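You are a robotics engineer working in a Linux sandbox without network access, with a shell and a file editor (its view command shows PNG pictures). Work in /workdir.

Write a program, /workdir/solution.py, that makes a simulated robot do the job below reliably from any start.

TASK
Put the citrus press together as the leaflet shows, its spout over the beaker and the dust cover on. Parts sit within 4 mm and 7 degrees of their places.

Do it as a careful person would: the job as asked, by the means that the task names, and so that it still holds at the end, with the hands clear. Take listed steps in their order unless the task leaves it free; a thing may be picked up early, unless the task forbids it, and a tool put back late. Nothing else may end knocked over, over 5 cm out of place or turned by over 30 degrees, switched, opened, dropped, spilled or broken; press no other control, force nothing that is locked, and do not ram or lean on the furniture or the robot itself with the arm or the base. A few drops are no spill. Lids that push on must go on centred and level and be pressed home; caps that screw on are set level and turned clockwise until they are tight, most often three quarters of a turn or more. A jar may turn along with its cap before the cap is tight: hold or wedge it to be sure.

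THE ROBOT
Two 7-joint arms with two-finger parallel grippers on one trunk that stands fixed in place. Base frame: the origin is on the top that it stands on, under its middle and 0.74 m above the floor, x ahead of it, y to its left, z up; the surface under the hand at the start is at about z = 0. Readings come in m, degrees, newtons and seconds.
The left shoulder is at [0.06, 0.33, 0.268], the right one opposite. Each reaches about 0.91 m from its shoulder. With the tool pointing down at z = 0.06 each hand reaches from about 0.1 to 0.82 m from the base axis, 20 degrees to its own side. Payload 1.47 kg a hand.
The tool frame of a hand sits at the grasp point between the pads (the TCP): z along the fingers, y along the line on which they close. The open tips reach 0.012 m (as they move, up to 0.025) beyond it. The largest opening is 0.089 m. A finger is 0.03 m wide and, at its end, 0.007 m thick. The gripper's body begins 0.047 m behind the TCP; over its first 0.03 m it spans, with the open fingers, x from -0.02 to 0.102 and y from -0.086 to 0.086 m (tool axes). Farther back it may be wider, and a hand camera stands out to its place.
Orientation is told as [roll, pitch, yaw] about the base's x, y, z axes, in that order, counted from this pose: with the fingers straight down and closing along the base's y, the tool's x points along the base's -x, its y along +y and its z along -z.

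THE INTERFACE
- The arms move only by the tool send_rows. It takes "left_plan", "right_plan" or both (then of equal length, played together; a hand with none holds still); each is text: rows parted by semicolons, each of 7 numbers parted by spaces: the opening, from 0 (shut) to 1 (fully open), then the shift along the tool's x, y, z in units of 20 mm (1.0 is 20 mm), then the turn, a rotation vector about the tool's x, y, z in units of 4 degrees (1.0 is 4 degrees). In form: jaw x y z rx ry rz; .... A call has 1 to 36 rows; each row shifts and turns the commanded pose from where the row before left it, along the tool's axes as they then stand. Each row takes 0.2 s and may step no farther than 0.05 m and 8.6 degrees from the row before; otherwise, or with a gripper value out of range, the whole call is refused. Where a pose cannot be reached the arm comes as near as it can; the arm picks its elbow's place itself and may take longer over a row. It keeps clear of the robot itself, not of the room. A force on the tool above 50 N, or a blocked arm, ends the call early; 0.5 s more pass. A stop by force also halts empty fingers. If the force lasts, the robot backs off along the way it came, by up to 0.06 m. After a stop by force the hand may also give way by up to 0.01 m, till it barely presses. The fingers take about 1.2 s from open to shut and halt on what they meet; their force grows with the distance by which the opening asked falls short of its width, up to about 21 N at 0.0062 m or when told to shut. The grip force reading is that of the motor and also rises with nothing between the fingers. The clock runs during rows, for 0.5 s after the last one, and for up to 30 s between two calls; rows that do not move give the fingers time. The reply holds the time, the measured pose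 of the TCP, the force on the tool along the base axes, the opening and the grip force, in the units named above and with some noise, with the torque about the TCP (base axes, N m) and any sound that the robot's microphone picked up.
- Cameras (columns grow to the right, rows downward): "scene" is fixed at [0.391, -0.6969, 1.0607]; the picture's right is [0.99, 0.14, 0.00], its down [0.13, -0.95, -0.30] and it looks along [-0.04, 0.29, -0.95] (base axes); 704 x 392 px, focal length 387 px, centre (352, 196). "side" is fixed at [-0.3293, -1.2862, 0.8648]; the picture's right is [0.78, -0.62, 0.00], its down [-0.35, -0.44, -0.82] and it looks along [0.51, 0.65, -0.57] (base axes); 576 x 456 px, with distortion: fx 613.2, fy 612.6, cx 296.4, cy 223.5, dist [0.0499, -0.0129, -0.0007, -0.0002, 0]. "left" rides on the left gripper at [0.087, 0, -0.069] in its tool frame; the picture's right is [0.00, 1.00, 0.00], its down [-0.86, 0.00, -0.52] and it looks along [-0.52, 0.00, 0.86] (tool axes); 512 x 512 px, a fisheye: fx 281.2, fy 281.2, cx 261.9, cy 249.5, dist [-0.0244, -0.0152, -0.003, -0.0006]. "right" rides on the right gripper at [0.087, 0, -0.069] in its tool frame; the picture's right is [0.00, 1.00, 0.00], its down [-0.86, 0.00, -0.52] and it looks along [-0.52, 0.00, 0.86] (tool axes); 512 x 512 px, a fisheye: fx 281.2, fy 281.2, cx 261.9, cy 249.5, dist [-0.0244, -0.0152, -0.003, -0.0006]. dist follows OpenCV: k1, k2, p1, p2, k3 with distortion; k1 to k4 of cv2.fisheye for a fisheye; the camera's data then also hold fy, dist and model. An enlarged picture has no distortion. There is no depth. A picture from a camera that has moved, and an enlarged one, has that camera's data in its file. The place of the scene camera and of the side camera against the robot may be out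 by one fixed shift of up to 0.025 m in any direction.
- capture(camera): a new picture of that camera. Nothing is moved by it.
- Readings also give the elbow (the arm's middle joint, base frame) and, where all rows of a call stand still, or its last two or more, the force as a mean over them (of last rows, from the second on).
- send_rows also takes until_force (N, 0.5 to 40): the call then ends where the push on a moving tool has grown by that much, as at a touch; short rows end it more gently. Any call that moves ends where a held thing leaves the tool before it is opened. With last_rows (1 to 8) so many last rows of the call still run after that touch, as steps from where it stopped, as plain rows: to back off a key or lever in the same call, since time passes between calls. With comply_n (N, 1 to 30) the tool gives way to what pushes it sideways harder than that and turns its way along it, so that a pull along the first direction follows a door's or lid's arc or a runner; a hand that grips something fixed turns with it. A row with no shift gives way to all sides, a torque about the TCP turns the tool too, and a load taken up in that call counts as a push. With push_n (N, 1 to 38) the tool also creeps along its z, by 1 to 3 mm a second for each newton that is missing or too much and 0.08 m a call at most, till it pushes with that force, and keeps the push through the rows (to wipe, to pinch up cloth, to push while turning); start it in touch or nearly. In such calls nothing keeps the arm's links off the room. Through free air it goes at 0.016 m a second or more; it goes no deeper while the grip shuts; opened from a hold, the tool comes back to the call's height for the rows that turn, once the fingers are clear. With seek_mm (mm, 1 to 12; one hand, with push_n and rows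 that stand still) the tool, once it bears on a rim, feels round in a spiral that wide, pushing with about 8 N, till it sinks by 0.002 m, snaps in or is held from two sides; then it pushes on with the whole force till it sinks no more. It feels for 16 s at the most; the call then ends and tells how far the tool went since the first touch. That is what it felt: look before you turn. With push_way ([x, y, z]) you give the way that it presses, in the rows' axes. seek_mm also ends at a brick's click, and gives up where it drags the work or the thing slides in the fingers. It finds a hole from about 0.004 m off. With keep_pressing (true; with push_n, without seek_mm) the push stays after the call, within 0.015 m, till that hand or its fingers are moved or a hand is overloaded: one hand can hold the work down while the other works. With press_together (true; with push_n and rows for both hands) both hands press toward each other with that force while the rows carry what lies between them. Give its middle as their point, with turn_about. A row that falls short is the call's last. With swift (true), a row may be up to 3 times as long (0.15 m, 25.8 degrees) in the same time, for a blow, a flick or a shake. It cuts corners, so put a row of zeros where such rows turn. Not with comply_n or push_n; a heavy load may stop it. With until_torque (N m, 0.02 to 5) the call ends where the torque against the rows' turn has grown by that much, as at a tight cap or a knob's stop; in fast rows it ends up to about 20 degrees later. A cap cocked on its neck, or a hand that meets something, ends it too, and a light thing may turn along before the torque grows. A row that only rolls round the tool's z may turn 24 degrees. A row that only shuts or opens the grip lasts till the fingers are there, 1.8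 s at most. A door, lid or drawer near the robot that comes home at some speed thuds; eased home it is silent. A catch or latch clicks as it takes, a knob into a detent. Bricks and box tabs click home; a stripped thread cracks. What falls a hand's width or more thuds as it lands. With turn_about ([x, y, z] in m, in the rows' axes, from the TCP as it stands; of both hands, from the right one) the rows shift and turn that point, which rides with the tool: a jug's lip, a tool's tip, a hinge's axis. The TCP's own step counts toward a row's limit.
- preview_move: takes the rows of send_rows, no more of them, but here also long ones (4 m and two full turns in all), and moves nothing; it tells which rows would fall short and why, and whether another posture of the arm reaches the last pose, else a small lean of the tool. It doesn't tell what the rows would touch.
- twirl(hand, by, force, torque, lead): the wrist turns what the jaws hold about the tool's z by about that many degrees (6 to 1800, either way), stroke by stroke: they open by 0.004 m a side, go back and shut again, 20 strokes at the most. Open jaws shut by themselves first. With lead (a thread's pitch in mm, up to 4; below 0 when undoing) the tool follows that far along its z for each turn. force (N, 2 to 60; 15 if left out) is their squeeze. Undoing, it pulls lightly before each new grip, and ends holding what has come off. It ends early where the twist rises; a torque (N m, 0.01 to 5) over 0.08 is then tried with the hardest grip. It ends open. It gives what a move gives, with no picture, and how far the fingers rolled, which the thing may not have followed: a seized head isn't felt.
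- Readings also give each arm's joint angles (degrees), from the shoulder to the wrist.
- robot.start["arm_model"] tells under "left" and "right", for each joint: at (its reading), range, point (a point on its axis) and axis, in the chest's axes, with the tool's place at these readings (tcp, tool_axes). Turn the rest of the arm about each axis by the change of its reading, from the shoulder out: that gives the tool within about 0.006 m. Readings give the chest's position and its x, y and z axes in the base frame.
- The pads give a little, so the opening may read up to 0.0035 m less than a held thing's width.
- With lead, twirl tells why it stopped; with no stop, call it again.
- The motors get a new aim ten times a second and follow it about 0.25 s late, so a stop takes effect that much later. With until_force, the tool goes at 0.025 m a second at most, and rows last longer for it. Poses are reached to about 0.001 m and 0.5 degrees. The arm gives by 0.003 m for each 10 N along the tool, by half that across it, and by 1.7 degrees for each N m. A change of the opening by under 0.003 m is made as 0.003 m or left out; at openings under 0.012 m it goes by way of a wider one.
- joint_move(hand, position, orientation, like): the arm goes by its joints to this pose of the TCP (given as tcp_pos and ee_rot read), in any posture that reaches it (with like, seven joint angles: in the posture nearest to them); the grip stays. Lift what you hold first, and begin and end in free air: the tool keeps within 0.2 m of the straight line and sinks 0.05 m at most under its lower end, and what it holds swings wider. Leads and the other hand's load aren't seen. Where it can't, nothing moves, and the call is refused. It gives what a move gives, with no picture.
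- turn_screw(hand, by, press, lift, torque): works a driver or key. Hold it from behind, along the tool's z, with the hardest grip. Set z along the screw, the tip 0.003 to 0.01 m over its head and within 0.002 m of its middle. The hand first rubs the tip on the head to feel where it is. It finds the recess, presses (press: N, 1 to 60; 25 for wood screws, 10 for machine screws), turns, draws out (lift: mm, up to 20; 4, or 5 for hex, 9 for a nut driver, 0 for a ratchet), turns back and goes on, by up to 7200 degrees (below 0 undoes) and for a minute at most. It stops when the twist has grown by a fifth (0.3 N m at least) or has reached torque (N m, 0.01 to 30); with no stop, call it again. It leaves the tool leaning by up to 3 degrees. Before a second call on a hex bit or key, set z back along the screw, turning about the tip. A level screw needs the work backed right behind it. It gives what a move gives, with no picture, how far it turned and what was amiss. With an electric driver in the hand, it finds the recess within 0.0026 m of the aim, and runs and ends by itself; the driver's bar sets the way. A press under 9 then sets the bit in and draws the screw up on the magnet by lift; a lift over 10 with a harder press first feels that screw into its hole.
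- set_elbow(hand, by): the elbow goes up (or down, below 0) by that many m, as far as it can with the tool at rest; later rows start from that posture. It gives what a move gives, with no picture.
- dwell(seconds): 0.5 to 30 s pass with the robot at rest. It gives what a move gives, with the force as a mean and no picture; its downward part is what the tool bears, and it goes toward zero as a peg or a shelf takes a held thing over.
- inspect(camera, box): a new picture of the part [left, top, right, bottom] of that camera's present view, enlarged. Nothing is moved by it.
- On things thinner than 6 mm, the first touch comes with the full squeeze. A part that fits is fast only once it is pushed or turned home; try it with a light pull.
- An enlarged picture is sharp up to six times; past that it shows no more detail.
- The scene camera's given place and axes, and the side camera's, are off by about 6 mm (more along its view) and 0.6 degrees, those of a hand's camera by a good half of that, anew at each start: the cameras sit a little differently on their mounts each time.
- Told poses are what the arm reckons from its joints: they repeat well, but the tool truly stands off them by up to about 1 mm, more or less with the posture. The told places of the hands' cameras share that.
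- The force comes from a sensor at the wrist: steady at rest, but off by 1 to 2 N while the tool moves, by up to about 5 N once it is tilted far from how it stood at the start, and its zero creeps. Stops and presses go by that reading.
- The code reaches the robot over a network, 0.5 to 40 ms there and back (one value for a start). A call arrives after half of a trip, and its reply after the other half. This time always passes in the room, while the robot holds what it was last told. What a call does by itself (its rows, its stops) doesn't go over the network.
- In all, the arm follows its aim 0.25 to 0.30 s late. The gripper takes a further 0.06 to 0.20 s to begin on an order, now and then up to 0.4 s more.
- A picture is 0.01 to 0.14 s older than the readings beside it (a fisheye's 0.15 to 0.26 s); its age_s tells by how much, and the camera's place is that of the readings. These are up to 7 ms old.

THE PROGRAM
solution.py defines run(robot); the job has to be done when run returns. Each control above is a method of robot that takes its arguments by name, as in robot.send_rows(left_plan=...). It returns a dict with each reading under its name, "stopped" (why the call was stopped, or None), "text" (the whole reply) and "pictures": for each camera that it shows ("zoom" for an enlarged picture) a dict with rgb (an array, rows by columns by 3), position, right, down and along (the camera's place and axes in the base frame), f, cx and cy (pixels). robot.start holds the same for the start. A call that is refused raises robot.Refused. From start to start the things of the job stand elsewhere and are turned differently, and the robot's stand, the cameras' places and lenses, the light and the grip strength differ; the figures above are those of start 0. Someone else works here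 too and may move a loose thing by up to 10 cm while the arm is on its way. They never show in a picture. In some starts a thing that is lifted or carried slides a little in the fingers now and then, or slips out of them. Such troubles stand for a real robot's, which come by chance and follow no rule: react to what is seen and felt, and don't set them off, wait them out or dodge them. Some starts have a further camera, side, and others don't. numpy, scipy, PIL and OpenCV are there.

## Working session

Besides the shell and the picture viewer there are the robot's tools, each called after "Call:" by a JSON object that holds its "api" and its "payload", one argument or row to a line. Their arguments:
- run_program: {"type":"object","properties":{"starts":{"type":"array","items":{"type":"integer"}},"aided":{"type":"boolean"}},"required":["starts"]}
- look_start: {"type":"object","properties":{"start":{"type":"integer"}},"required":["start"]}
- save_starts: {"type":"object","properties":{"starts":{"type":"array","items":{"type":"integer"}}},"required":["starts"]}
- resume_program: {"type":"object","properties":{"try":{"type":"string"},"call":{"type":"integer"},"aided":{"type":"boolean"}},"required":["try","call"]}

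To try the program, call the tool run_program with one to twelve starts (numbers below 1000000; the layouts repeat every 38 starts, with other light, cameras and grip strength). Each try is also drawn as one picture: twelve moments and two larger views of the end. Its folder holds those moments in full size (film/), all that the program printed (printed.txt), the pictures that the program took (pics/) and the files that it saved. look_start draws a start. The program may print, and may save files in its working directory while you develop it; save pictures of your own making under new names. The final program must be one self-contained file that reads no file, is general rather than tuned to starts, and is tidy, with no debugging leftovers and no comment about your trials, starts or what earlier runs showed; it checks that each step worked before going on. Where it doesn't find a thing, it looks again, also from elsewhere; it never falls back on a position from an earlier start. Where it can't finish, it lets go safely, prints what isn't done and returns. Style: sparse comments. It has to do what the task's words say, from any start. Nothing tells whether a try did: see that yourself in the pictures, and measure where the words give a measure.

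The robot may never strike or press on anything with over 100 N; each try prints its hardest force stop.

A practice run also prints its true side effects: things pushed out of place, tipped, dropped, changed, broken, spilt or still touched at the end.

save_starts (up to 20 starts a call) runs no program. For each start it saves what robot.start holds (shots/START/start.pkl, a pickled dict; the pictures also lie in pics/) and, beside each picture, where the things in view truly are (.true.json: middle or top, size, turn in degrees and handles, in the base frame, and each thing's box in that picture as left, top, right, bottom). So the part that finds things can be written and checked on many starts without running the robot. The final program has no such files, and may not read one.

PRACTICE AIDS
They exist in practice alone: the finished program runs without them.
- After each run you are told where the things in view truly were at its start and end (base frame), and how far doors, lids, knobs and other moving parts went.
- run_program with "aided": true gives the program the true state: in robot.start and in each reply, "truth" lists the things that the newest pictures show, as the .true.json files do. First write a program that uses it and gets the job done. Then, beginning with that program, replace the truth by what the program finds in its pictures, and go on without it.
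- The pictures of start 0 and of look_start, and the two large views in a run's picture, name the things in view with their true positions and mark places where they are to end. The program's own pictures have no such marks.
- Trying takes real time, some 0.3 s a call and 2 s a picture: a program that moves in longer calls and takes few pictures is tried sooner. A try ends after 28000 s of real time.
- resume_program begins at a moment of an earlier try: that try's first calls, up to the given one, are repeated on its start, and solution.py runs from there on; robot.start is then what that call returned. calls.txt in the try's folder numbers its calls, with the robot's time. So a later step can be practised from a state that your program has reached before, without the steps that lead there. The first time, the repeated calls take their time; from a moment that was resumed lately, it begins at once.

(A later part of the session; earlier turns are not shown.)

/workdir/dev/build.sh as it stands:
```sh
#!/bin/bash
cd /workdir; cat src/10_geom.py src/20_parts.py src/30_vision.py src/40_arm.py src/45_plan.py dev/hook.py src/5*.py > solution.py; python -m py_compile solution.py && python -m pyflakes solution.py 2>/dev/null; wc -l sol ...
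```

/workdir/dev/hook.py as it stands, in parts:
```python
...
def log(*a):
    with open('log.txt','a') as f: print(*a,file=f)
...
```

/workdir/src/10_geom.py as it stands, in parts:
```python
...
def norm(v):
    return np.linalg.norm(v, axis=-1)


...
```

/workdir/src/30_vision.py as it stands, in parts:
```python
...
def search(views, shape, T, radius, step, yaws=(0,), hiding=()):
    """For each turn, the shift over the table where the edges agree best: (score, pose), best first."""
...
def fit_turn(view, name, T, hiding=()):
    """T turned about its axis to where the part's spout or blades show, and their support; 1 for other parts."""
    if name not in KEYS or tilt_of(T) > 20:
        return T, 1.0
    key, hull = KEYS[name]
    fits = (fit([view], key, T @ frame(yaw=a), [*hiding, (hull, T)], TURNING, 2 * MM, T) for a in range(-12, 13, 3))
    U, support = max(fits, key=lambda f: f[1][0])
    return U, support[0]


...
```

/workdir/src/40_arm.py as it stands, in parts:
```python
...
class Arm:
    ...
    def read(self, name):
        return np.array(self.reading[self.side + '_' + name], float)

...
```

```bash
cd /workdir; sed -i 's/for a in range(-12, 13, 3))/for a in range(-12, 13, 2))/' src/30_vision.py; sed -i 's/options and arm.reading\[.text.\]\[-200:\]/""/' src/50_job.py
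cat > dev/sum.py <<'E'
import sys,re,glob
import numpy as np
SE={'dish':(-102,6,0),'beaker':(-102,10,0),'spindle':(0,103,90),'bowl':(0,95,360),'strainer':(0,126,0),'paddle':(0,134,180),'small cone':(0,146,90),'large cone':(0,149,0),'cover':(0,140,0)}
for run in sys.argv[1:]:
    try: L=open(run+'/log.txt').read().splitlines()
    except Exception as e: print(run,'no log'); continue
    print('==',run,L[-1][:14])
    for l in L:
        if ' DONE' in l:
            o=[]; bad=False
            for n,x,y,z,a,t in re.findall(r'([a-z][a-z ]*)REL\[(\S+) (\S+) (\S+) y(\S+) t(\d+)',l.split('DONE ')[1]):
                Y,Z,p=SE[n.strip()]; d=np.linalg.norm([float(x),float(y)-Y,float(z)-Z]); w=(float(a)+p/2)%p-p/2 if p else 0
                b=d>4 or abs(w)>7 or int(t)>7; bad|=b
                o.append('%s %.1f%s%s%s'%(n.strip()[:5],d,'/%d°'%w if p else '',' t'+t if int(t) else '','!!' if b else ''))
            print('  BAD' if bad else '  ok',', '.join(o)); continue
        m=re.search(r'load .* (\S+)/(\S+) width \S+ \((.*)\|(.*)\) ERR\[(\S+) (\S+) ([^ \]]+)',l)
        if m:
            sh=np.linalg.norm([float(v) for v in m[3].split()]); er=np.hypot(float(m[5]),float(m[6]))
            if sh>2.5 or er>1.8 or abs(float(m[7]))>2.2 or float(m[1])<0.8*float(m[2]): print('  ',l[:170])
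            continue
        m=re.search(r'(look [a-z ]+|SEATED [a-z ]+|press) (0\.\d+)',l)
        if m and float(m[2])<0.4: print('  ',l[:170]); continue
        m=re.search(r'found [a-z ]+ \[\((\S+),.*?(ERR\[(\S+) (\S+)|False|$)',l)
        if m and (not m[3] or np.hypot(float(m[3]),float(m[4]))>7 or float(m[1])<0.2): print('  ',l[:170]); continue
        if re.search(r'MISHAP|STOP|heard|NOT SEATED|FAILED|preview|REFUSED|WAY.*\[|pushed|after|found [a-z ]+ \[\]|NOTE',l): print('  ',l[:190])
E
python3 dev/sum.py runs/013_*; dev/build.sh
```

```text
== runs/013_start4 [387 670s] DON
   [107 175s] load beaker 0.43/0.49 width 55.7 (0.8 -0.8 2.3|-0.0 -0.0 -0.0) ERR[0.5 -0.4 2.1]
   [157 249s] load bowl 0.51/0.70 width 26.8 (-1.5 -0.9 0.3|0.0 -0.0 -0.0) ERR[-0.0 0.4 1.4 y-7.1 tilt1]
   [161 262s] pushed bowl {} short 3.7 [0.1 2.4 6.5] ERR[-0.5 -0.5 2.7 y-7.4 tilt2] {}
   [163 280s] pushed bowl {'seek_mm': 3} short 2.9 [4.1 1.7 4.8] ERR[0.1 1.0 4.9 y-7.6 tilt3] of: [120.0, -230.0]
   [168 287s] load bowl 0.48/0.70 width 26.8 (1.4 -1.0 0.7|-2.1 -3.2 0.3) ERR[-1.1 -1.3 6.6 y-7.2 tilt4]
   [171 299s] pushed bowl {} short 4.7 [-1.5  2.5  7. ] ERR[-0.2 0.8 1.7 y-6.5 tilt1] {}
      [173 t=316.4] send_rows STOP stopped in row 4 (left hand): it sank and bears again, or is held from two sides; the commanded pose is now the measured one
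   [173 316s] pushed bowl {'seek_mm': 3} short 3.1 [-0.1 -0.2  0.7] ERR[-0.6 -0.2 5.1 y-7.1 tilt4] 01, 0.2681]
   [178 324s] load bowl 0.42/0.70 width 26.8 (1.7 -0.5 0.1|-1.4 -2.8 0.0) ERR[-0.5 -1.7 4.5 y-7.6 tilt3]
   [181 334s] pushed bowl {} short 11.3 [0.7 0.8 4.3] ERR[0.0 -0.6 6.3 y-7.6] {}
      [183 t=346.9] send_rows STOP stopped in row 4 (left hand): it sank and bears again, or is held from two sides; the commanded pose is now the measured one
   [183 347s] pushed bowl {'seek_mm': 3} short 8.2 [-0.2  0.1  0.6] ERR[-0.3 -0.3 9.2 y-7.3 tilt3] 01, 0.2681]
   [185 352s] MISHAP the bowl does not go home TRUE [0.409, 0.102, 0.222] z[0.196, 0.249] tilt 2 yaw -79.0
   [189 358s] load bowl 0.51/0.70 width 26.8 (0.5 1.5 -10.0|1.0 -0.7 -2.3) ERR[0.6 0.9 3.4 y-9.5 tilt2]
   [216 398s]    after TRUE [0.464, 0.192, 0.023] z[0.0, 0.045] tilt 0 yaw 10.0
   [265 491s] NOT SEATED [0.65] (2.0 -0.9 -0.1|0.1 -0.2 16.4)
   [308 548s] load paddle 0.53/0.73 width 25.5 (0.8 0.7 0.1|-0.1 -1.5 0.8) ERR[0.4 2.0 -0.2 y-6.6]
  BAD dish 0.3, beake 0.3, spind 0.2/7°, bowl 1.2/0°, strai 0.8, paddl 0.2/12°!!, small 1.1/8°!!, large 1.1, cover 2.2
== runs/013_start6 [351 585s] DON
   [155 257s] pushed bowl {} short 2.5 [-1.7  2.   7.4] ERR[-0.2 -0.6 3.5 y7.8 tilt3] {}
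   [157 275s] pushed bowl {'seek_mm': 3} short 1.9 [ 6.  -0.1  5. ] ERR[0.4 -0.8 2.9 y7.3 tilt3] z of: [180.0, -210.0]
   [161 280s] SEATED bowl 0.34 (-1.0 1.2 0.0|0.7 2.8 54.1) ERR[0.9 -0.8 1.0 y65.9 tilt3] REL[0.3 0.7 94.0 y-12 t3]
   [161 280s] NOT SEATED [0.68] (0.4 -0.4 2.2|-2.2 2.1 54.1)
   [186 319s] NOT SEATED [0.69] (0.0 -0.2 -0.2|0.2 -0.1 -9.9)
   [285 480s] pushed small cone {} short 9.6 [-1.6  2.2  8.2] ERR[-0.9 -0.6 0.6] {}
  BAD dish 1.0, beake 2.3, spind 0.3/0°, bowl 0.8/-53°!!, strai 1.0, paddl 0.3/0°, small 0.7/-5°, large 0.3, cover 1.0
1592 solution.py
```

Call:
{"api": "run_program", "payload": {
  "starts": [13,11,16,0,2,5,7,8],
  "aided": true
}}

```text
start 13: the program ran to its end; ended at 1609 s after 880 calls; force stops 1, the hardest at 54 N; side effects: none; picture: runs/015_start13/film.png
truly, at the start (base frame, m): citrus press base middle [0.351, -0.359, 0.057], turned 89.0 degrees; drip dish middle [0.333, -0.138, 0.01], turned -146.0 degrees; juice beaker middle [0.421, -0.51, 0.033], turned 105.0 degrees; drive spindle middle [0.224, -0.267, 0.027], turned 81.0 degrees; spouted juice bowl middle [0.532, -0.107, 0.023], turned 94.0 degrees; pulp strainer middle [0.283, 0.001, 0.015], turned -113.0 degrees; pulp paddle middle [0.185, -0.396, 0.006], turned -116.0 degrees; small reamer cone middle [0.332, -0.521, 0.019], turned -63.0 degrees; large reamer cone middle [0.4, -0.686, 0.024], turned 161.0 degrees; dust cover middle [0.177, -0.53, 0.043], turned -171.0 degrees; oregano pot middle [0.375, 0.13, 0.043], turned -85.0 degrees; brown mailer left inner wall middle [0.053, -0.917, 0.002], turned to 0.0 degrees (shut 90.0, open 0.0); terracotta sample middle [0.18, -0.9, 0.008], turned -85.0 degrees; brown mailer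 left wall top middle [0.053, -0.949, 0.002], turned to 0.0 degrees (shut 90.0, open 0.0); paprika pot middle [0.285, 0.13, 0.043], turned -82.0 degrees; turmeric pot middle [0.39, 0.215, 0.043], turned -102.0 degrees
truly, at the end (base frame, m): citrus press base middle [0.35, -0.36, 0.057], turned 89.0 degrees; drip dish middle [0.413, -0.361, 0.016], turned 96.0 degrees; juice beaker middle [0.413, -0.361, 0.043], turned 156.0 degrees; drive spindle middle [0.311, -0.359, 0.129], turned -2.0 degrees; spouted juice bowl middle [0.329, -0.358, 0.121], turned 92.0 degrees; pulp strainer middle [0.311, -0.359, 0.144], turned -114.0 degrees; pulp paddle middle [0.311, -0.359, 0.14], turned 88.0 degrees; small reamer cone middle [0.311, -0.359, 0.165], turned -2.0 degrees; large reamer cone middle [0.311, -0.36, 0.173], turned -119.0 degrees; dust cover middle [0.31, -0.36, 0.186], turned -96.0 degrees; leaflet middle [0.577, -0.567, 0.133], turned -92.0 degrees
truly, parts that move: brown mailer left inner wall turns from 90 (shut) to 0 (open) degrees: 0 at the start, 0 to 0 on the way, 0 at the end; brown mailer left wall top turns from 90 (shut) to 0 (open) degrees: 0 at the start, 0 to 0 on the way, 0 at the end; brown mailer left outer wall turns from 90 (shut) to 0 (open) degrees: -0 at the start, -0 to -0 on the way, -0 at the end; brown mailer left back ear turns from 90 (shut) to 0 (open) degrees: 0 at the start, 0 to 0 on the way, 0 at the end; brown mailer left front ear turns from 90 (shut) to 0 (open) degrees: -0 at the start, -0 to -0 on the way, -0 at the end; brown mailer left lid wing turns from 90 (shut) to 0 (open) degrees: 0 at the start, 0 to 0 on the way, 0 at the end; brown mailer tuck flap turns from 90 (shut) to 0 (open) degrees: -0 at the start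, -0 to -0 on the way, -0 at the end

start 11: the program ran to its end; ended at 612 s after 372 calls; force stops 0; side effects: none; picture: runs/015_start11/film.png
truly, at the start (base frame, m): citrus press base middle [0.375, 0.01, 0.057], turned -90.0 degrees; drip dish middle [0.396, 0.141, 0.01], turned 143.0 degrees; juice beaker middle [0.071, -0.17, 0.033], turned 146.0 degrees; drive spindle middle [0.121, -0.249, 0.027], turned -23.0 degrees; spouted juice bowl middle [0.555, 0.188, 0.023], turned 169.0 degrees; pulp strainer middle [0.334, 0.285, 0.015], turned -156.0 degrees; pulp paddle middle [0.206, 0.074, 0.006], turned 166.0 degrees; small reamer cone middle [0.238, -0.105, 0.019], turned 174.0 degrees; large reamer cone middle [0.229, -0.278, 0.024], turned -37.0 degrees; dust cover middle [0.405, -0.205, 0.043], turned -104.0 degrees; leaflet middle [0.625, -0.208, 0.133], turned -87.0 degrees; paprika pot middle [0.335, 0.43, 0.043], turned -82.0 degrees; oregano pot middle [0.425, 0.43, 0.043], turned -85.0 degrees
truly, at the end (base frame, m): citrus press base middle [0.375, 0.01, 0.057], turned -90.0 degrees; drip dish middle [0.313, 0.011, 0.016], turned -128.0 degrees; juice beaker middle [0.313, 0.011, 0.043], turned 176.0 degrees; drive spindle middle [0.415, 0.011, 0.129], turned -180.0 degrees; spouted juice bowl middle [0.396, 0.011, 0.118], turned -91.0 degrees; pulp strainer middle [0.416, 0.011, 0.141], turned 130.0 degrees; pulp paddle middle [0.415, 0.011, 0.14], turned 90.0 degrees; small reamer cone middle [0.415, 0.011, 0.165], turned -180.0 degrees; large reamer cone middle [0.416, 0.011, 0.173], turned -96.0 degrees; dust cover middle [0.417, 0.011, 0.183], turned -74.0 degrees; leaflet middle [0.625, -0.208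, 0.133], turned -87.0 degrees
truly, parts that move: brown mailer right front ear turns from 90 (shut) to 0 (open) degrees: -0 at the start, -0 to -0 on the way, -0 at the end; brown mailer front wall turns from 90 (shut) to 0 (open) degrees: 0 at the start, 0 to 0 on the way, 0 at the end; brown mailer left front ear turns from 90 (shut) to 0 (open) degrees: -0 at the start, -0 to -0 on the way, -0 at the end; brown mailer left back ear turns from 90 (shut) to 0 (open) degrees: 0 at the start, 0 to 0 on the way, 0 at the end; brown mailer left lid wing turns from 90 (shut) to 0 (open) degrees: 0 at the start, 0 to 0 on the way, 0 at the end; brown mailer left outer wall turns from 90 (shut) to 0 (open) degrees: -0 at the start, -0 to -0 on the way, -0 at the end; brown mailer back wall turns from 90 (shut) to 0 (open) degrees: -0 at the start, -0 to -0 on the way, -0 at the end; brown mailer lid turns from 90 (shut) to 0 (open) degrees: -0 at the start, -0 to -0 on the way, -0 at the end

start 16: the program ran to its end; ended at 372 s after 177 calls; force stops 0; side effects: none; picture: runs/015_start16/film.png
truly, at the start (base frame, m): citrus press base middle [0.383, -0.3, 0.057], turned -73.0 degrees; drip dish middle [0.174, -0.329, 0.01], turned -23.0 degrees; juice beaker middle [0.345, -0.605, 0.033], turned 167.0 degrees; drive spindle middle [0.201, -0.641, 0.027], turned 41.0 degrees; spouted juice bowl middle [0.374, -0.083, 0.023], turned -43.0 degrees; pulp strainer middle [0.136, -0.093, 0.015], turned 175.0 degrees; pulp paddle middle [0.322, -0.706, 0.006], turned -97.0 degrees; small reamer cone middle [0.216, -0.445, 0.019], turned -62.0 degrees; large reamer cone middle [0.183, -0.536, 0.024], turned -100.0 degrees; dust cover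 middle [0.384, -0.48, 0.043], turned -88.0 degrees; oregano pot middle [0.375, 0.08, 0.043], turned -85.0 degrees; turmeric pot middle [0.39, 0.165, 0.043], turned -102.0 degrees; paprika pot middle [0.285, 0.08, 0.043], turned -82.0 degrees; pepper pot middle [0.3, 0.165, 0.043], turned -76.0 degrees; brown mailer left inner wall middle [0.053, -0.967, 0.002], turned to 0.0 degrees (shut 90.0, open 0.0); terracotta sample middle [0.18, -0.95, 0.008], turned -85.0 degrees
truly, at the end (base frame, m): citrus press base middle [0.383, -0.3, 0.057], turned -73.0 degrees; drip dish middle [0.281, -0.204, 0.01], turned 58.0 degrees; juice beaker middle [0.345, -0.605, 0.033], turned 167.0 degrees; drive spindle middle [0.201, -0.641, 0.027], turned 41.0 degrees; spouted juice bowl middle [0.374, -0.083, 0.023], turned -43.0 degrees; pulp strainer middle [0.136, -0.093, 0.015], turned 175.0 degrees; pulp paddle middle [0.322, -0.706, 0.006], turned -97.0 degrees; small reamer cone middle [0.216, -0.445, 0.019], turned -62.0 degrees; large reamer cone middle [0.183, -0.536, 0.024], turned -100.0 degrees; dust cover middle [0.384, -0.48, 0.043], turned -88.0 degrees; leaflet middle [0.573, -0.649, 0.133], turned -93.0 degrees
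truly, parts that move: brown mailer left inner wall turns from 90 (shut) to 0 (open) degrees: 0 at the start, 0 to 0 on the way, 0 at the end; brown mailer left front ear turns from 90 (shut) to 0 (open) degrees: -0 at the start, -0 to -0 on the way, -0 at the end; brown mailer left wall top turns from 90 (shut) to 0 (open) degrees: 0 at the start, 0 to 0 on the way, 0 at the end
Not done: the dish is not fitted

start 0: the program ran to its end; ended at 394 s after 178 calls; force stops 0; side effects: none; picture: runs/015_start0/film.png
truly, at the start (base frame, m): citrus press base middle [0.396, -0.301, 0.057], turned -81.0 degrees; drip dish middle [0.186, -0.214, 0.01], turned -125.0 degrees; juice beaker middle [0.468, -0.652, 0.033], turned 21.0 degrees; drive spindle middle [0.38, -0.19, 0.027], turned -73.0 degrees; spouted juice bowl middle [0.469, -0.029, 0.023], turned 177.0 degrees; pulp strainer middle [0.294, -0.062, 0.015], turned -29.0 degrees; pulp paddle middle [0.22, -0.402, 0.006], turned -179.0 degrees; small reamer cone middle [0.169, -0.327, 0.019], turned -138.0 degrees; large reamer cone middle [0.229, -0.57, 0.024], turned 174.0 degrees; dust cover middle [0.408, -0.463, 0.043], turned -98.0 degrees; oregano pot middle [0.425, 0.13, 0.043], turned -85.0 degrees; paprika pot middle [0.335, 0.13, 0.043], turned -82.0 degrees; terracotta sample middle [0.23, -0.9, 0.008], turned -85.0 degrees; brown mailer left inner wall middle [0.103, -0.917, 0.002], turned to 0.0 degrees (shut 90.0, open 0.0); pepper pot middle [0.35, 0.215, 0.043], turned -76.0 degrees; turmeric pot middle [0.44, 0.215, 0.043], turned -102.0 degrees
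truly, at the end (base frame, m): citrus press base middle [0.396, -0.301, 0.057], turned -81.0 degrees; drip dish middle [0.186, -0.214, 0.01], turned -125.0 degrees; juice beaker middle [0.468, -0.652, 0.033], turned 21.0 degrees; drive spindle middle [0.38, -0.19, 0.027], turned -73.0 degrees; spouted juice bowl middle [0.469, -0.029, 0.023], turned 177.0 degrees; pulp strainer middle [0.294, -0.062, 0.015], turned -29.0 degrees; pulp paddle middle [0.22, -0.402, 0.006], turned -179.0 degrees; small reamer cone middle [0.169, -0.327, 0.019], turned -138.0 degrees; large reamer cone middle [0.229, -0.57, 0.024], turned 174.0 degrees; dust cover middle [0.408, -0.463, 0.043], turned -98.0 degrees
truly, parts that move: brown mailer left inner wall turns from 90 (shut) to 0 (open) degrees: 0 at the start, 0 to 0 on the way, 0 at the end; brown mailer left wall top turns from 90 (shut) to 0 (open) degrees: 0 at the start, 0 to 0 on the way, 0 at the end; brown mailer left back ear turns from 90 (shut) to 0 (open) degrees: 0 at the start, 0 to 0 on the way, 0 at the end; brown mailer left front ear turns from 90 (shut) to 0 (open) degrees: -0 at the start, -0 to -0 on the way, -0 at the end
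Not done: the dish is not fitted

start 2: the program ran to its end; ended at 620 s after 354 calls; force stops 0; side effects: none; picture: runs/015_start2/film.png
truly, at the start (base frame, m): citrus press base middle [0.578, 0.079, 0.057], turned 92.0 degrees; drip dish middle [0.191, -0.018, 0.01], turned -39.0 degrees; juice beaker middle [0.29, -0.403, 0.033], turned 142.0 degrees; drive spindle middle [0.25, 0.148, 0.027], turned 0.0 degrees; spouted juice bowl middle [0.486, 0.28, 0.023], turned -60.0 degrees; pulp strainer middle [0.126, 0.198, 0.015], turned -104.0 degrees; pulp paddle middle [0.275, -0.193, 0.006], turned 58.0 degrees; small reamer cone middle [0.37, -0.236, 0.019], turned 99.0 degrees; large reamer cone middle [0.137, -0.234, 0.024], turned 16.0 degrees; dust cover middle [0.395, -0.118, 0.043], turned -85.0 degrees; leaflet middle [0.621, -0.325, 0.133], turned -90.0 degrees
truly, at the end (base frame, m): citrus press base middle [0.577, 0.079, 0.057], turned 92.0 degrees; drip dish middle [0.64, 0.081, 0.016], turned -120.0 degrees; juice beaker middle [0.641, 0.082, 0.043], turned 100.0 degrees; drive spindle middle [0.538, 0.078, 0.129], turned -89.0 degrees; spouted juice bowl middle [0.557, 0.078, 0.118], turned 92.0 degrees; pulp strainer middle [0.539, 0.077, 0.141], turned -148.0 degrees; pulp paddle middle [0.538, 0.078, 0.14], turned 93.0 degrees; small reamer cone middle [0.538, 0.078, 0.165], turned -180.0 degrees; large reamer cone middle [0.538, 0.077, 0.173], turned -51.0 degrees; dust cover middle [0.538, 0.078, 0.183], turned 7.0 degrees; brown mailer front wall middle [0.02, -0.8, 0.002], turned to 0.0 degrees (shut 90.0, open 0.0); brown mailer right front ear middle [0.021, -0.909, 0.002], turned to -0.0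 degrees (shut 90.0, open 0.0); brown mailer left front ear middle [0.021, -0.691, 0.002], turned to -0.0 degrees (shut 90.0, open 0.0); brown mailer middle [0.103, -0.8, 0.002], turned -90.0 degrees
truly, parts that move: brown mailer front wall turns from 90 (shut) to 0 (open) degrees: 0 at the start, 0 to 0 on the way, 0 at the end; brown mailer right front ear turns from 90 (shut) to 0 (open) degrees: -0 at the start, -0 to -0 on the way, -0 at the end; brown mailer left front ear turns from 90 (shut) to 0 (open) degrees: -0 at the start, -0 to -0 on the way, -0 at the end; brown mailer left back ear turns from 90 (shut) to 0 (open) degrees: 0 at the start, 0 to 0 on the way, 0 at the end; brown mailer left inner wall turns from 90 (shut) to 0 (open) degrees: 0 at the start, 0 to 0 on the way, 0 at the end; brown mailer left lid wing turns from 90 (shut) to 0 (open) degrees: 0 at the start, 0 to 0 on the way, 0 at the end; brown mailer left outer wall turns from 90 (shut) to 0 (open) degrees: -0 at the start, -0 to -0 on the way, -0 at the end; brown mailer back wall turns from 90 (shut) to 0 (open) degrees: -0 at the start, -0 to -0 on the way, -0 at the end

start 5: the program ran to its end; ended at 763 s after 473 calls; force stops 0; side effects: none; picture: runs/015_start5/film.png
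truly, at the start (base frame, m): citrus press base middle [0.361, 0.139, 0.057], turned 122.0 degrees; drip dish middle [0.169, 0.078, 0.01], turned 178.0 degrees; juice beaker middle [0.303, -0.099, 0.033], turned 169.0 degrees; drive spindle middle [0.208, 0.313, 0.027], turned 98.0 degrees; spouted juice bowl middle [0.5, 0.361, 0.023], turned 78.0 degrees; pulp strainer middle [0.295, 0.357, 0.015], turned -92.0 degrees; pulp paddle middle [0.355, -0.315, 0.006], turned 179.0 degrees; small reamer cone middle [0.197, -0.026, 0.019], turned -58.0 degrees; large reamer cone middle [0.254, -0.218, 0.024], turned -19.0 degrees; dust cover middle [0.435, -0.099, 0.043], turned -64.0 degrees; leaflet middle [0.634, -0.17, 0.133], turned -90.0 degrees
truly, at the end (base frame, m): citrus press base middle [0.361, 0.139, 0.057], turned 122.0 degrees; drip dish middle [0.414, 0.172, 0.016], turned -103.0 degrees; juice beaker middle [0.414, 0.172, 0.043], turned -146.0 degrees; spouted juice bowl middle [0.343, 0.128, 0.118], turned 120.0 degrees; pulp strainer middle [0.328, 0.117, 0.141], turned -74.0 degrees; pulp paddle middle [0.327, 0.118, 0.14], turned -58.0 degrees; small reamer cone middle [0.328, 0.118, 0.165], turned -57.0 degrees; large reamer cone middle [0.328, 0.117, 0.173], turned 12.0 degrees; dust cover middle [0.329, 0.117, 0.183], turned -62.0 degrees; brown mailer right front ear middle [0.021, -0.809, 0.002], turned to -0.0 degrees (shut 90.0, open 0.0); brown mailer front wall middle [0.02, -0.7, 0.002], turned to 0.0 degrees (shut 90.0, open 0.0); brown mailer right wall top middle [0.103, -0.851, 0.002], turned to 0.0 degrees (shut 90.0, open 0.0); brown mailer right outer wall middle [0.103, -0.818, 0.002], turned to -0.0 degrees (shut 90.0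, open 0.0); brown mailer right inner wall middle [0.103, -0.883, 0.002], turned to 0.0 degrees (shut 90.0, open 0.0)
truly, parts that move: brown mailer front wall turns from 90 (shut) to 0 (open) degrees: 0 at the start, 0 to 0 on the way, 0 at the end; brown mailer right outer wall turns from 90 (shut) to 0 (open) degrees: -0 at the start, -0 to -0 on the way, -0 at the end; brown mailer left back ear turns from 90 (shut) to 0 (open) degrees: 0 at the start, 0 to 0 on the way, 0 at the end; brown mailer left lid wing turns from 90 (shut) to 0 (open) degrees: 0 at the start, 0 to 0 on the way, 0 at the end; brown mailer left outer wall turns from 90 (shut) to 0 (open) degrees: -0 at the start, -0 to -0 on the way, -0 at the end; brown mailer left wall top turns from 90 (shut) to 0 (open) degrees: 0 at the start, 0 to 0 on the way, 0 at the end; brown mailer left inner wall turns from 90 (shut) to 0 (open) degrees: 0 at the start, 0 to 0 on the way, 0 at the end; brown mailer right front ear turns from 90 (shut) to 0 (open) degrees: -0 at the start, -0 to -0 on the way, -0 at the end

start 7: the program ran to its end; ended at 769 s after 459 calls; force stops 0; side effects: none; picture: runs/015_start7/film.png
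truly, at the start (base frame, m): citrus press base middle [0.452, 0.056, 0.057], turned -100.0 degrees; drip dish middle [0.158, 0.08, 0.01], turned 165.0 degrees; juice beaker middle [0.417, -0.341, 0.033], turned -157.0 degrees; drive spindle middle [0.224, -0.087, 0.027], turned 135.0 degrees; spouted juice bowl middle [0.432, 0.274, 0.023], turned -157.0 degrees; pulp strainer middle [0.224, 0.267, 0.015], turned -87.0 degrees; pulp paddle middle [0.213, -0.241, 0.006], turned 158.0 degrees; small reamer cone middle [0.258, 0.057, 0.019], turned 105.0 degrees; large reamer cone middle [0.125, -0.026, 0.024], turned 38.0 degrees; dust cover middle [0.424, -0.128, 0.043], turned -83.0 degrees; leaflet middle [0.627, -0.252, 0.133], turned -87.0 degrees; paprika pot middle [0.335, 0.43, 0.043], turned -82.0 degrees; oregano pot middle [0.425, 0.43, 0.043], turned -85.0 degrees
truly, at the end (base frame, m): citrus press base middle [0.452, 0.056, 0.057], turned -100.0 degrees; drip dish middle [0.392, 0.066, 0.016], turned -175.0 degrees; juice beaker middle [0.393, 0.066, 0.043], turned -152.0 degrees; drive spindle middle [0.492, 0.049, 0.129], turned 171.0 degrees; spouted juice bowl middle [0.473, 0.053, 0.118], turned -99.0 degrees; pulp strainer middle [0.493, 0.049, 0.141], turned -108.0 degrees; pulp paddle middle [0.492, 0.049, 0.14], turned 81.0 degrees; small reamer cone middle [0.492, 0.049, 0.165], turned 85.0 degrees; large reamer cone middle [0.493, 0.049, 0.173], turned -31.0 degrees; dust cover middle [0.494, 0.048, 0.183], turned -78.0 degrees; brown mailer front wall middle [0.02, -0.8, 0.002], turned to 0.0 degrees (shut 90.0, open 0.0); brown mailer right front ear middle [0.021, -0.909, 0.002], turned to -0.0 degrees (shut 90.0, open 0.0);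 leaflet middle [0.627, -0.252, 0.133], turned -87.0 degrees; brown mailer left front ear middle [0.021, -0.691, 0.002], turned to -0.0 degrees (shut 90.0, open 0.0); brown mailer middle [0.103, -0.8, 0.002], turned -90.0 degrees
truly, parts that move: brown mailer front wall turns from 90 (shut) to 0 (open) degrees: 0 at the start, 0 to 0 on the way, 0 at the end; brown mailer right front ear turns from 90 (shut) to 0 (open) degrees: -0 at the start, -0 to -0 on the way, -0 at the end; brown mailer left front ear turns from 90 (shut) to 0 (open) degrees: -0 at the start, -0 to -0 on the way, -0 at the end; brown mailer left back ear turns from 90 (shut) to 0 (open) degrees: 0 at the start, 0 to 0 on the way, 0 at the end; brown mailer left inner wall turns from 90 (shut) to 0 (open) degrees: 0 at the start, 0 to 0 on the way, 0 at the end; brown mailer left lid wing turns from 90 (shut) to 0 (open) degrees: 0 at the start, 0 to 0 on the way, 0 at the end; brown mailer left wall top turns from 90 (shut) to 0 (open) degrees: 0 at the start, 0 to 0 on the way, 0 at the end; brown mailer left outer wall turns from 90 (shut) to 0 (open) degrees: -0 at the start, -0 to -0 on the way, -0 at the end

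start 8: the program ran to its end; ended at 470 s after 288 calls; force stops 0; side effects: none; picture: runs/015_start8/film.png
truly, at the start (base frame, m): citrus press base middle [0.174, 0.009, 0.057], turned 177.0 degrees; drip dish middle [0.155, 0.217, 0.01], turned 48.0 degrees; juice beaker middle [0.395, -0.013, 0.033], turned -160.0 degrees; drive spindle middle [0.363, -0.419, 0.027], turned 116.0 degrees; spouted juice bowl middle [0.496, 0.145, 0.023], turned 11.0 degrees; pulp strainer middle [0.324, 0.265, 0.015], turned -80.0 degrees; pulp paddle middle [0.315, 0.032, 0.006], turned 73.0 degrees; small reamer cone middle [0.175, -0.174, 0.019], turned 20.0 degrees; large reamer cone middle [0.233, -0.269, 0.024], turned -118.0 degrees; dust cover middle [0.372, -0.193, 0.043], turned -91.0 degrees; leaflet middle [0.636, -0.312, 0.133], turned -91.0 degrees; paprika pot middle [0.335, 0.43, 0.043], turned -82.0 degrees; oregano pot middle [0.425, 0.43, 0.043], turned -85.0 degrees
truly, at the end (base frame, m): citrus press base middle [0.174, 0.009, 0.057], turned 177.0 degrees; drip dish middle [0.178, 0.072, 0.016], turned 105.0 degrees; juice beaker middle [0.178, 0.072, 0.043], turned -118.0 degrees; drive spindle middle [0.172, -0.031, 0.129], turned 176.0 degrees; spouted juice bowl middle [0.173, -0.012, 0.118], turned 177.0 degrees; pulp strainer middle [0.173, -0.033, 0.141], turned -53.0 degrees; pulp paddle middle [0.172, -0.031, 0.14], turned 177.0 degrees; small reamer cone middle [0.173, -0.031, 0.165], turned -4.0 degrees; large reamer cone middle [0.172, -0.031, 0.173], turned -167.0 degrees; dust cover middle [0.173, -0.032, 0.183], turned -94.0 degrees; brown mailer front wall middle [0.02, -0.8, 0.002], turned to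 0.0 degrees (shut 90.0, open 0.0); brown mailer right front ear middle [0.021, -0.909, 0.002], turned to -0.0 degrees (shut 90.0, open 0.0); brown mailer left front ear middle [0.021, -0.691, 0.002], turned to -0.0 degrees (shut 90.0, open 0.0); brown mailer middle [0.104, -0.8, 0.002], turned -90.0 degrees
truly, parts that move: brown mailer front wall turns from 90 (shut) to 0 (open) degrees: 0 at the start, 0 to 0 on the way, 0 at the end; brown mailer right front ear turns from 90 (shut) to 0 (open) degrees: -0 at the start, -0 to -0 on the way, -0 at the end; brown mailer left front ear turns from 90 (shut) to 0 (open) degrees: -0 at the start, -0 to -0 on the way, -0 at the end; brown mailer left back ear turns from 90 (shut) to 0 (open) degrees: 0 at the start, 0 to 0 on the way, 0 at the end; brown mailer left inner wall turns from 90 (shut) to 0 (open) degrees: 0 at the start, 0 to 0 on the way, 0 at the end; brown mailer left lid wing turns from 90 (shut) to 0 (open) degrees: 0 at the start, 0 to 0 on the way, 0 at the end; brown mailer left wall top turns from 90 (shut) to 0 (open) degrees: 0 at the start, 0 to 0 on the way, 0 at the end; brown mailer left outer wall turns from 90 (shut) to 0 (open) degrees: -0 at the start, -0 to -0 on the way, -0 at the end
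```

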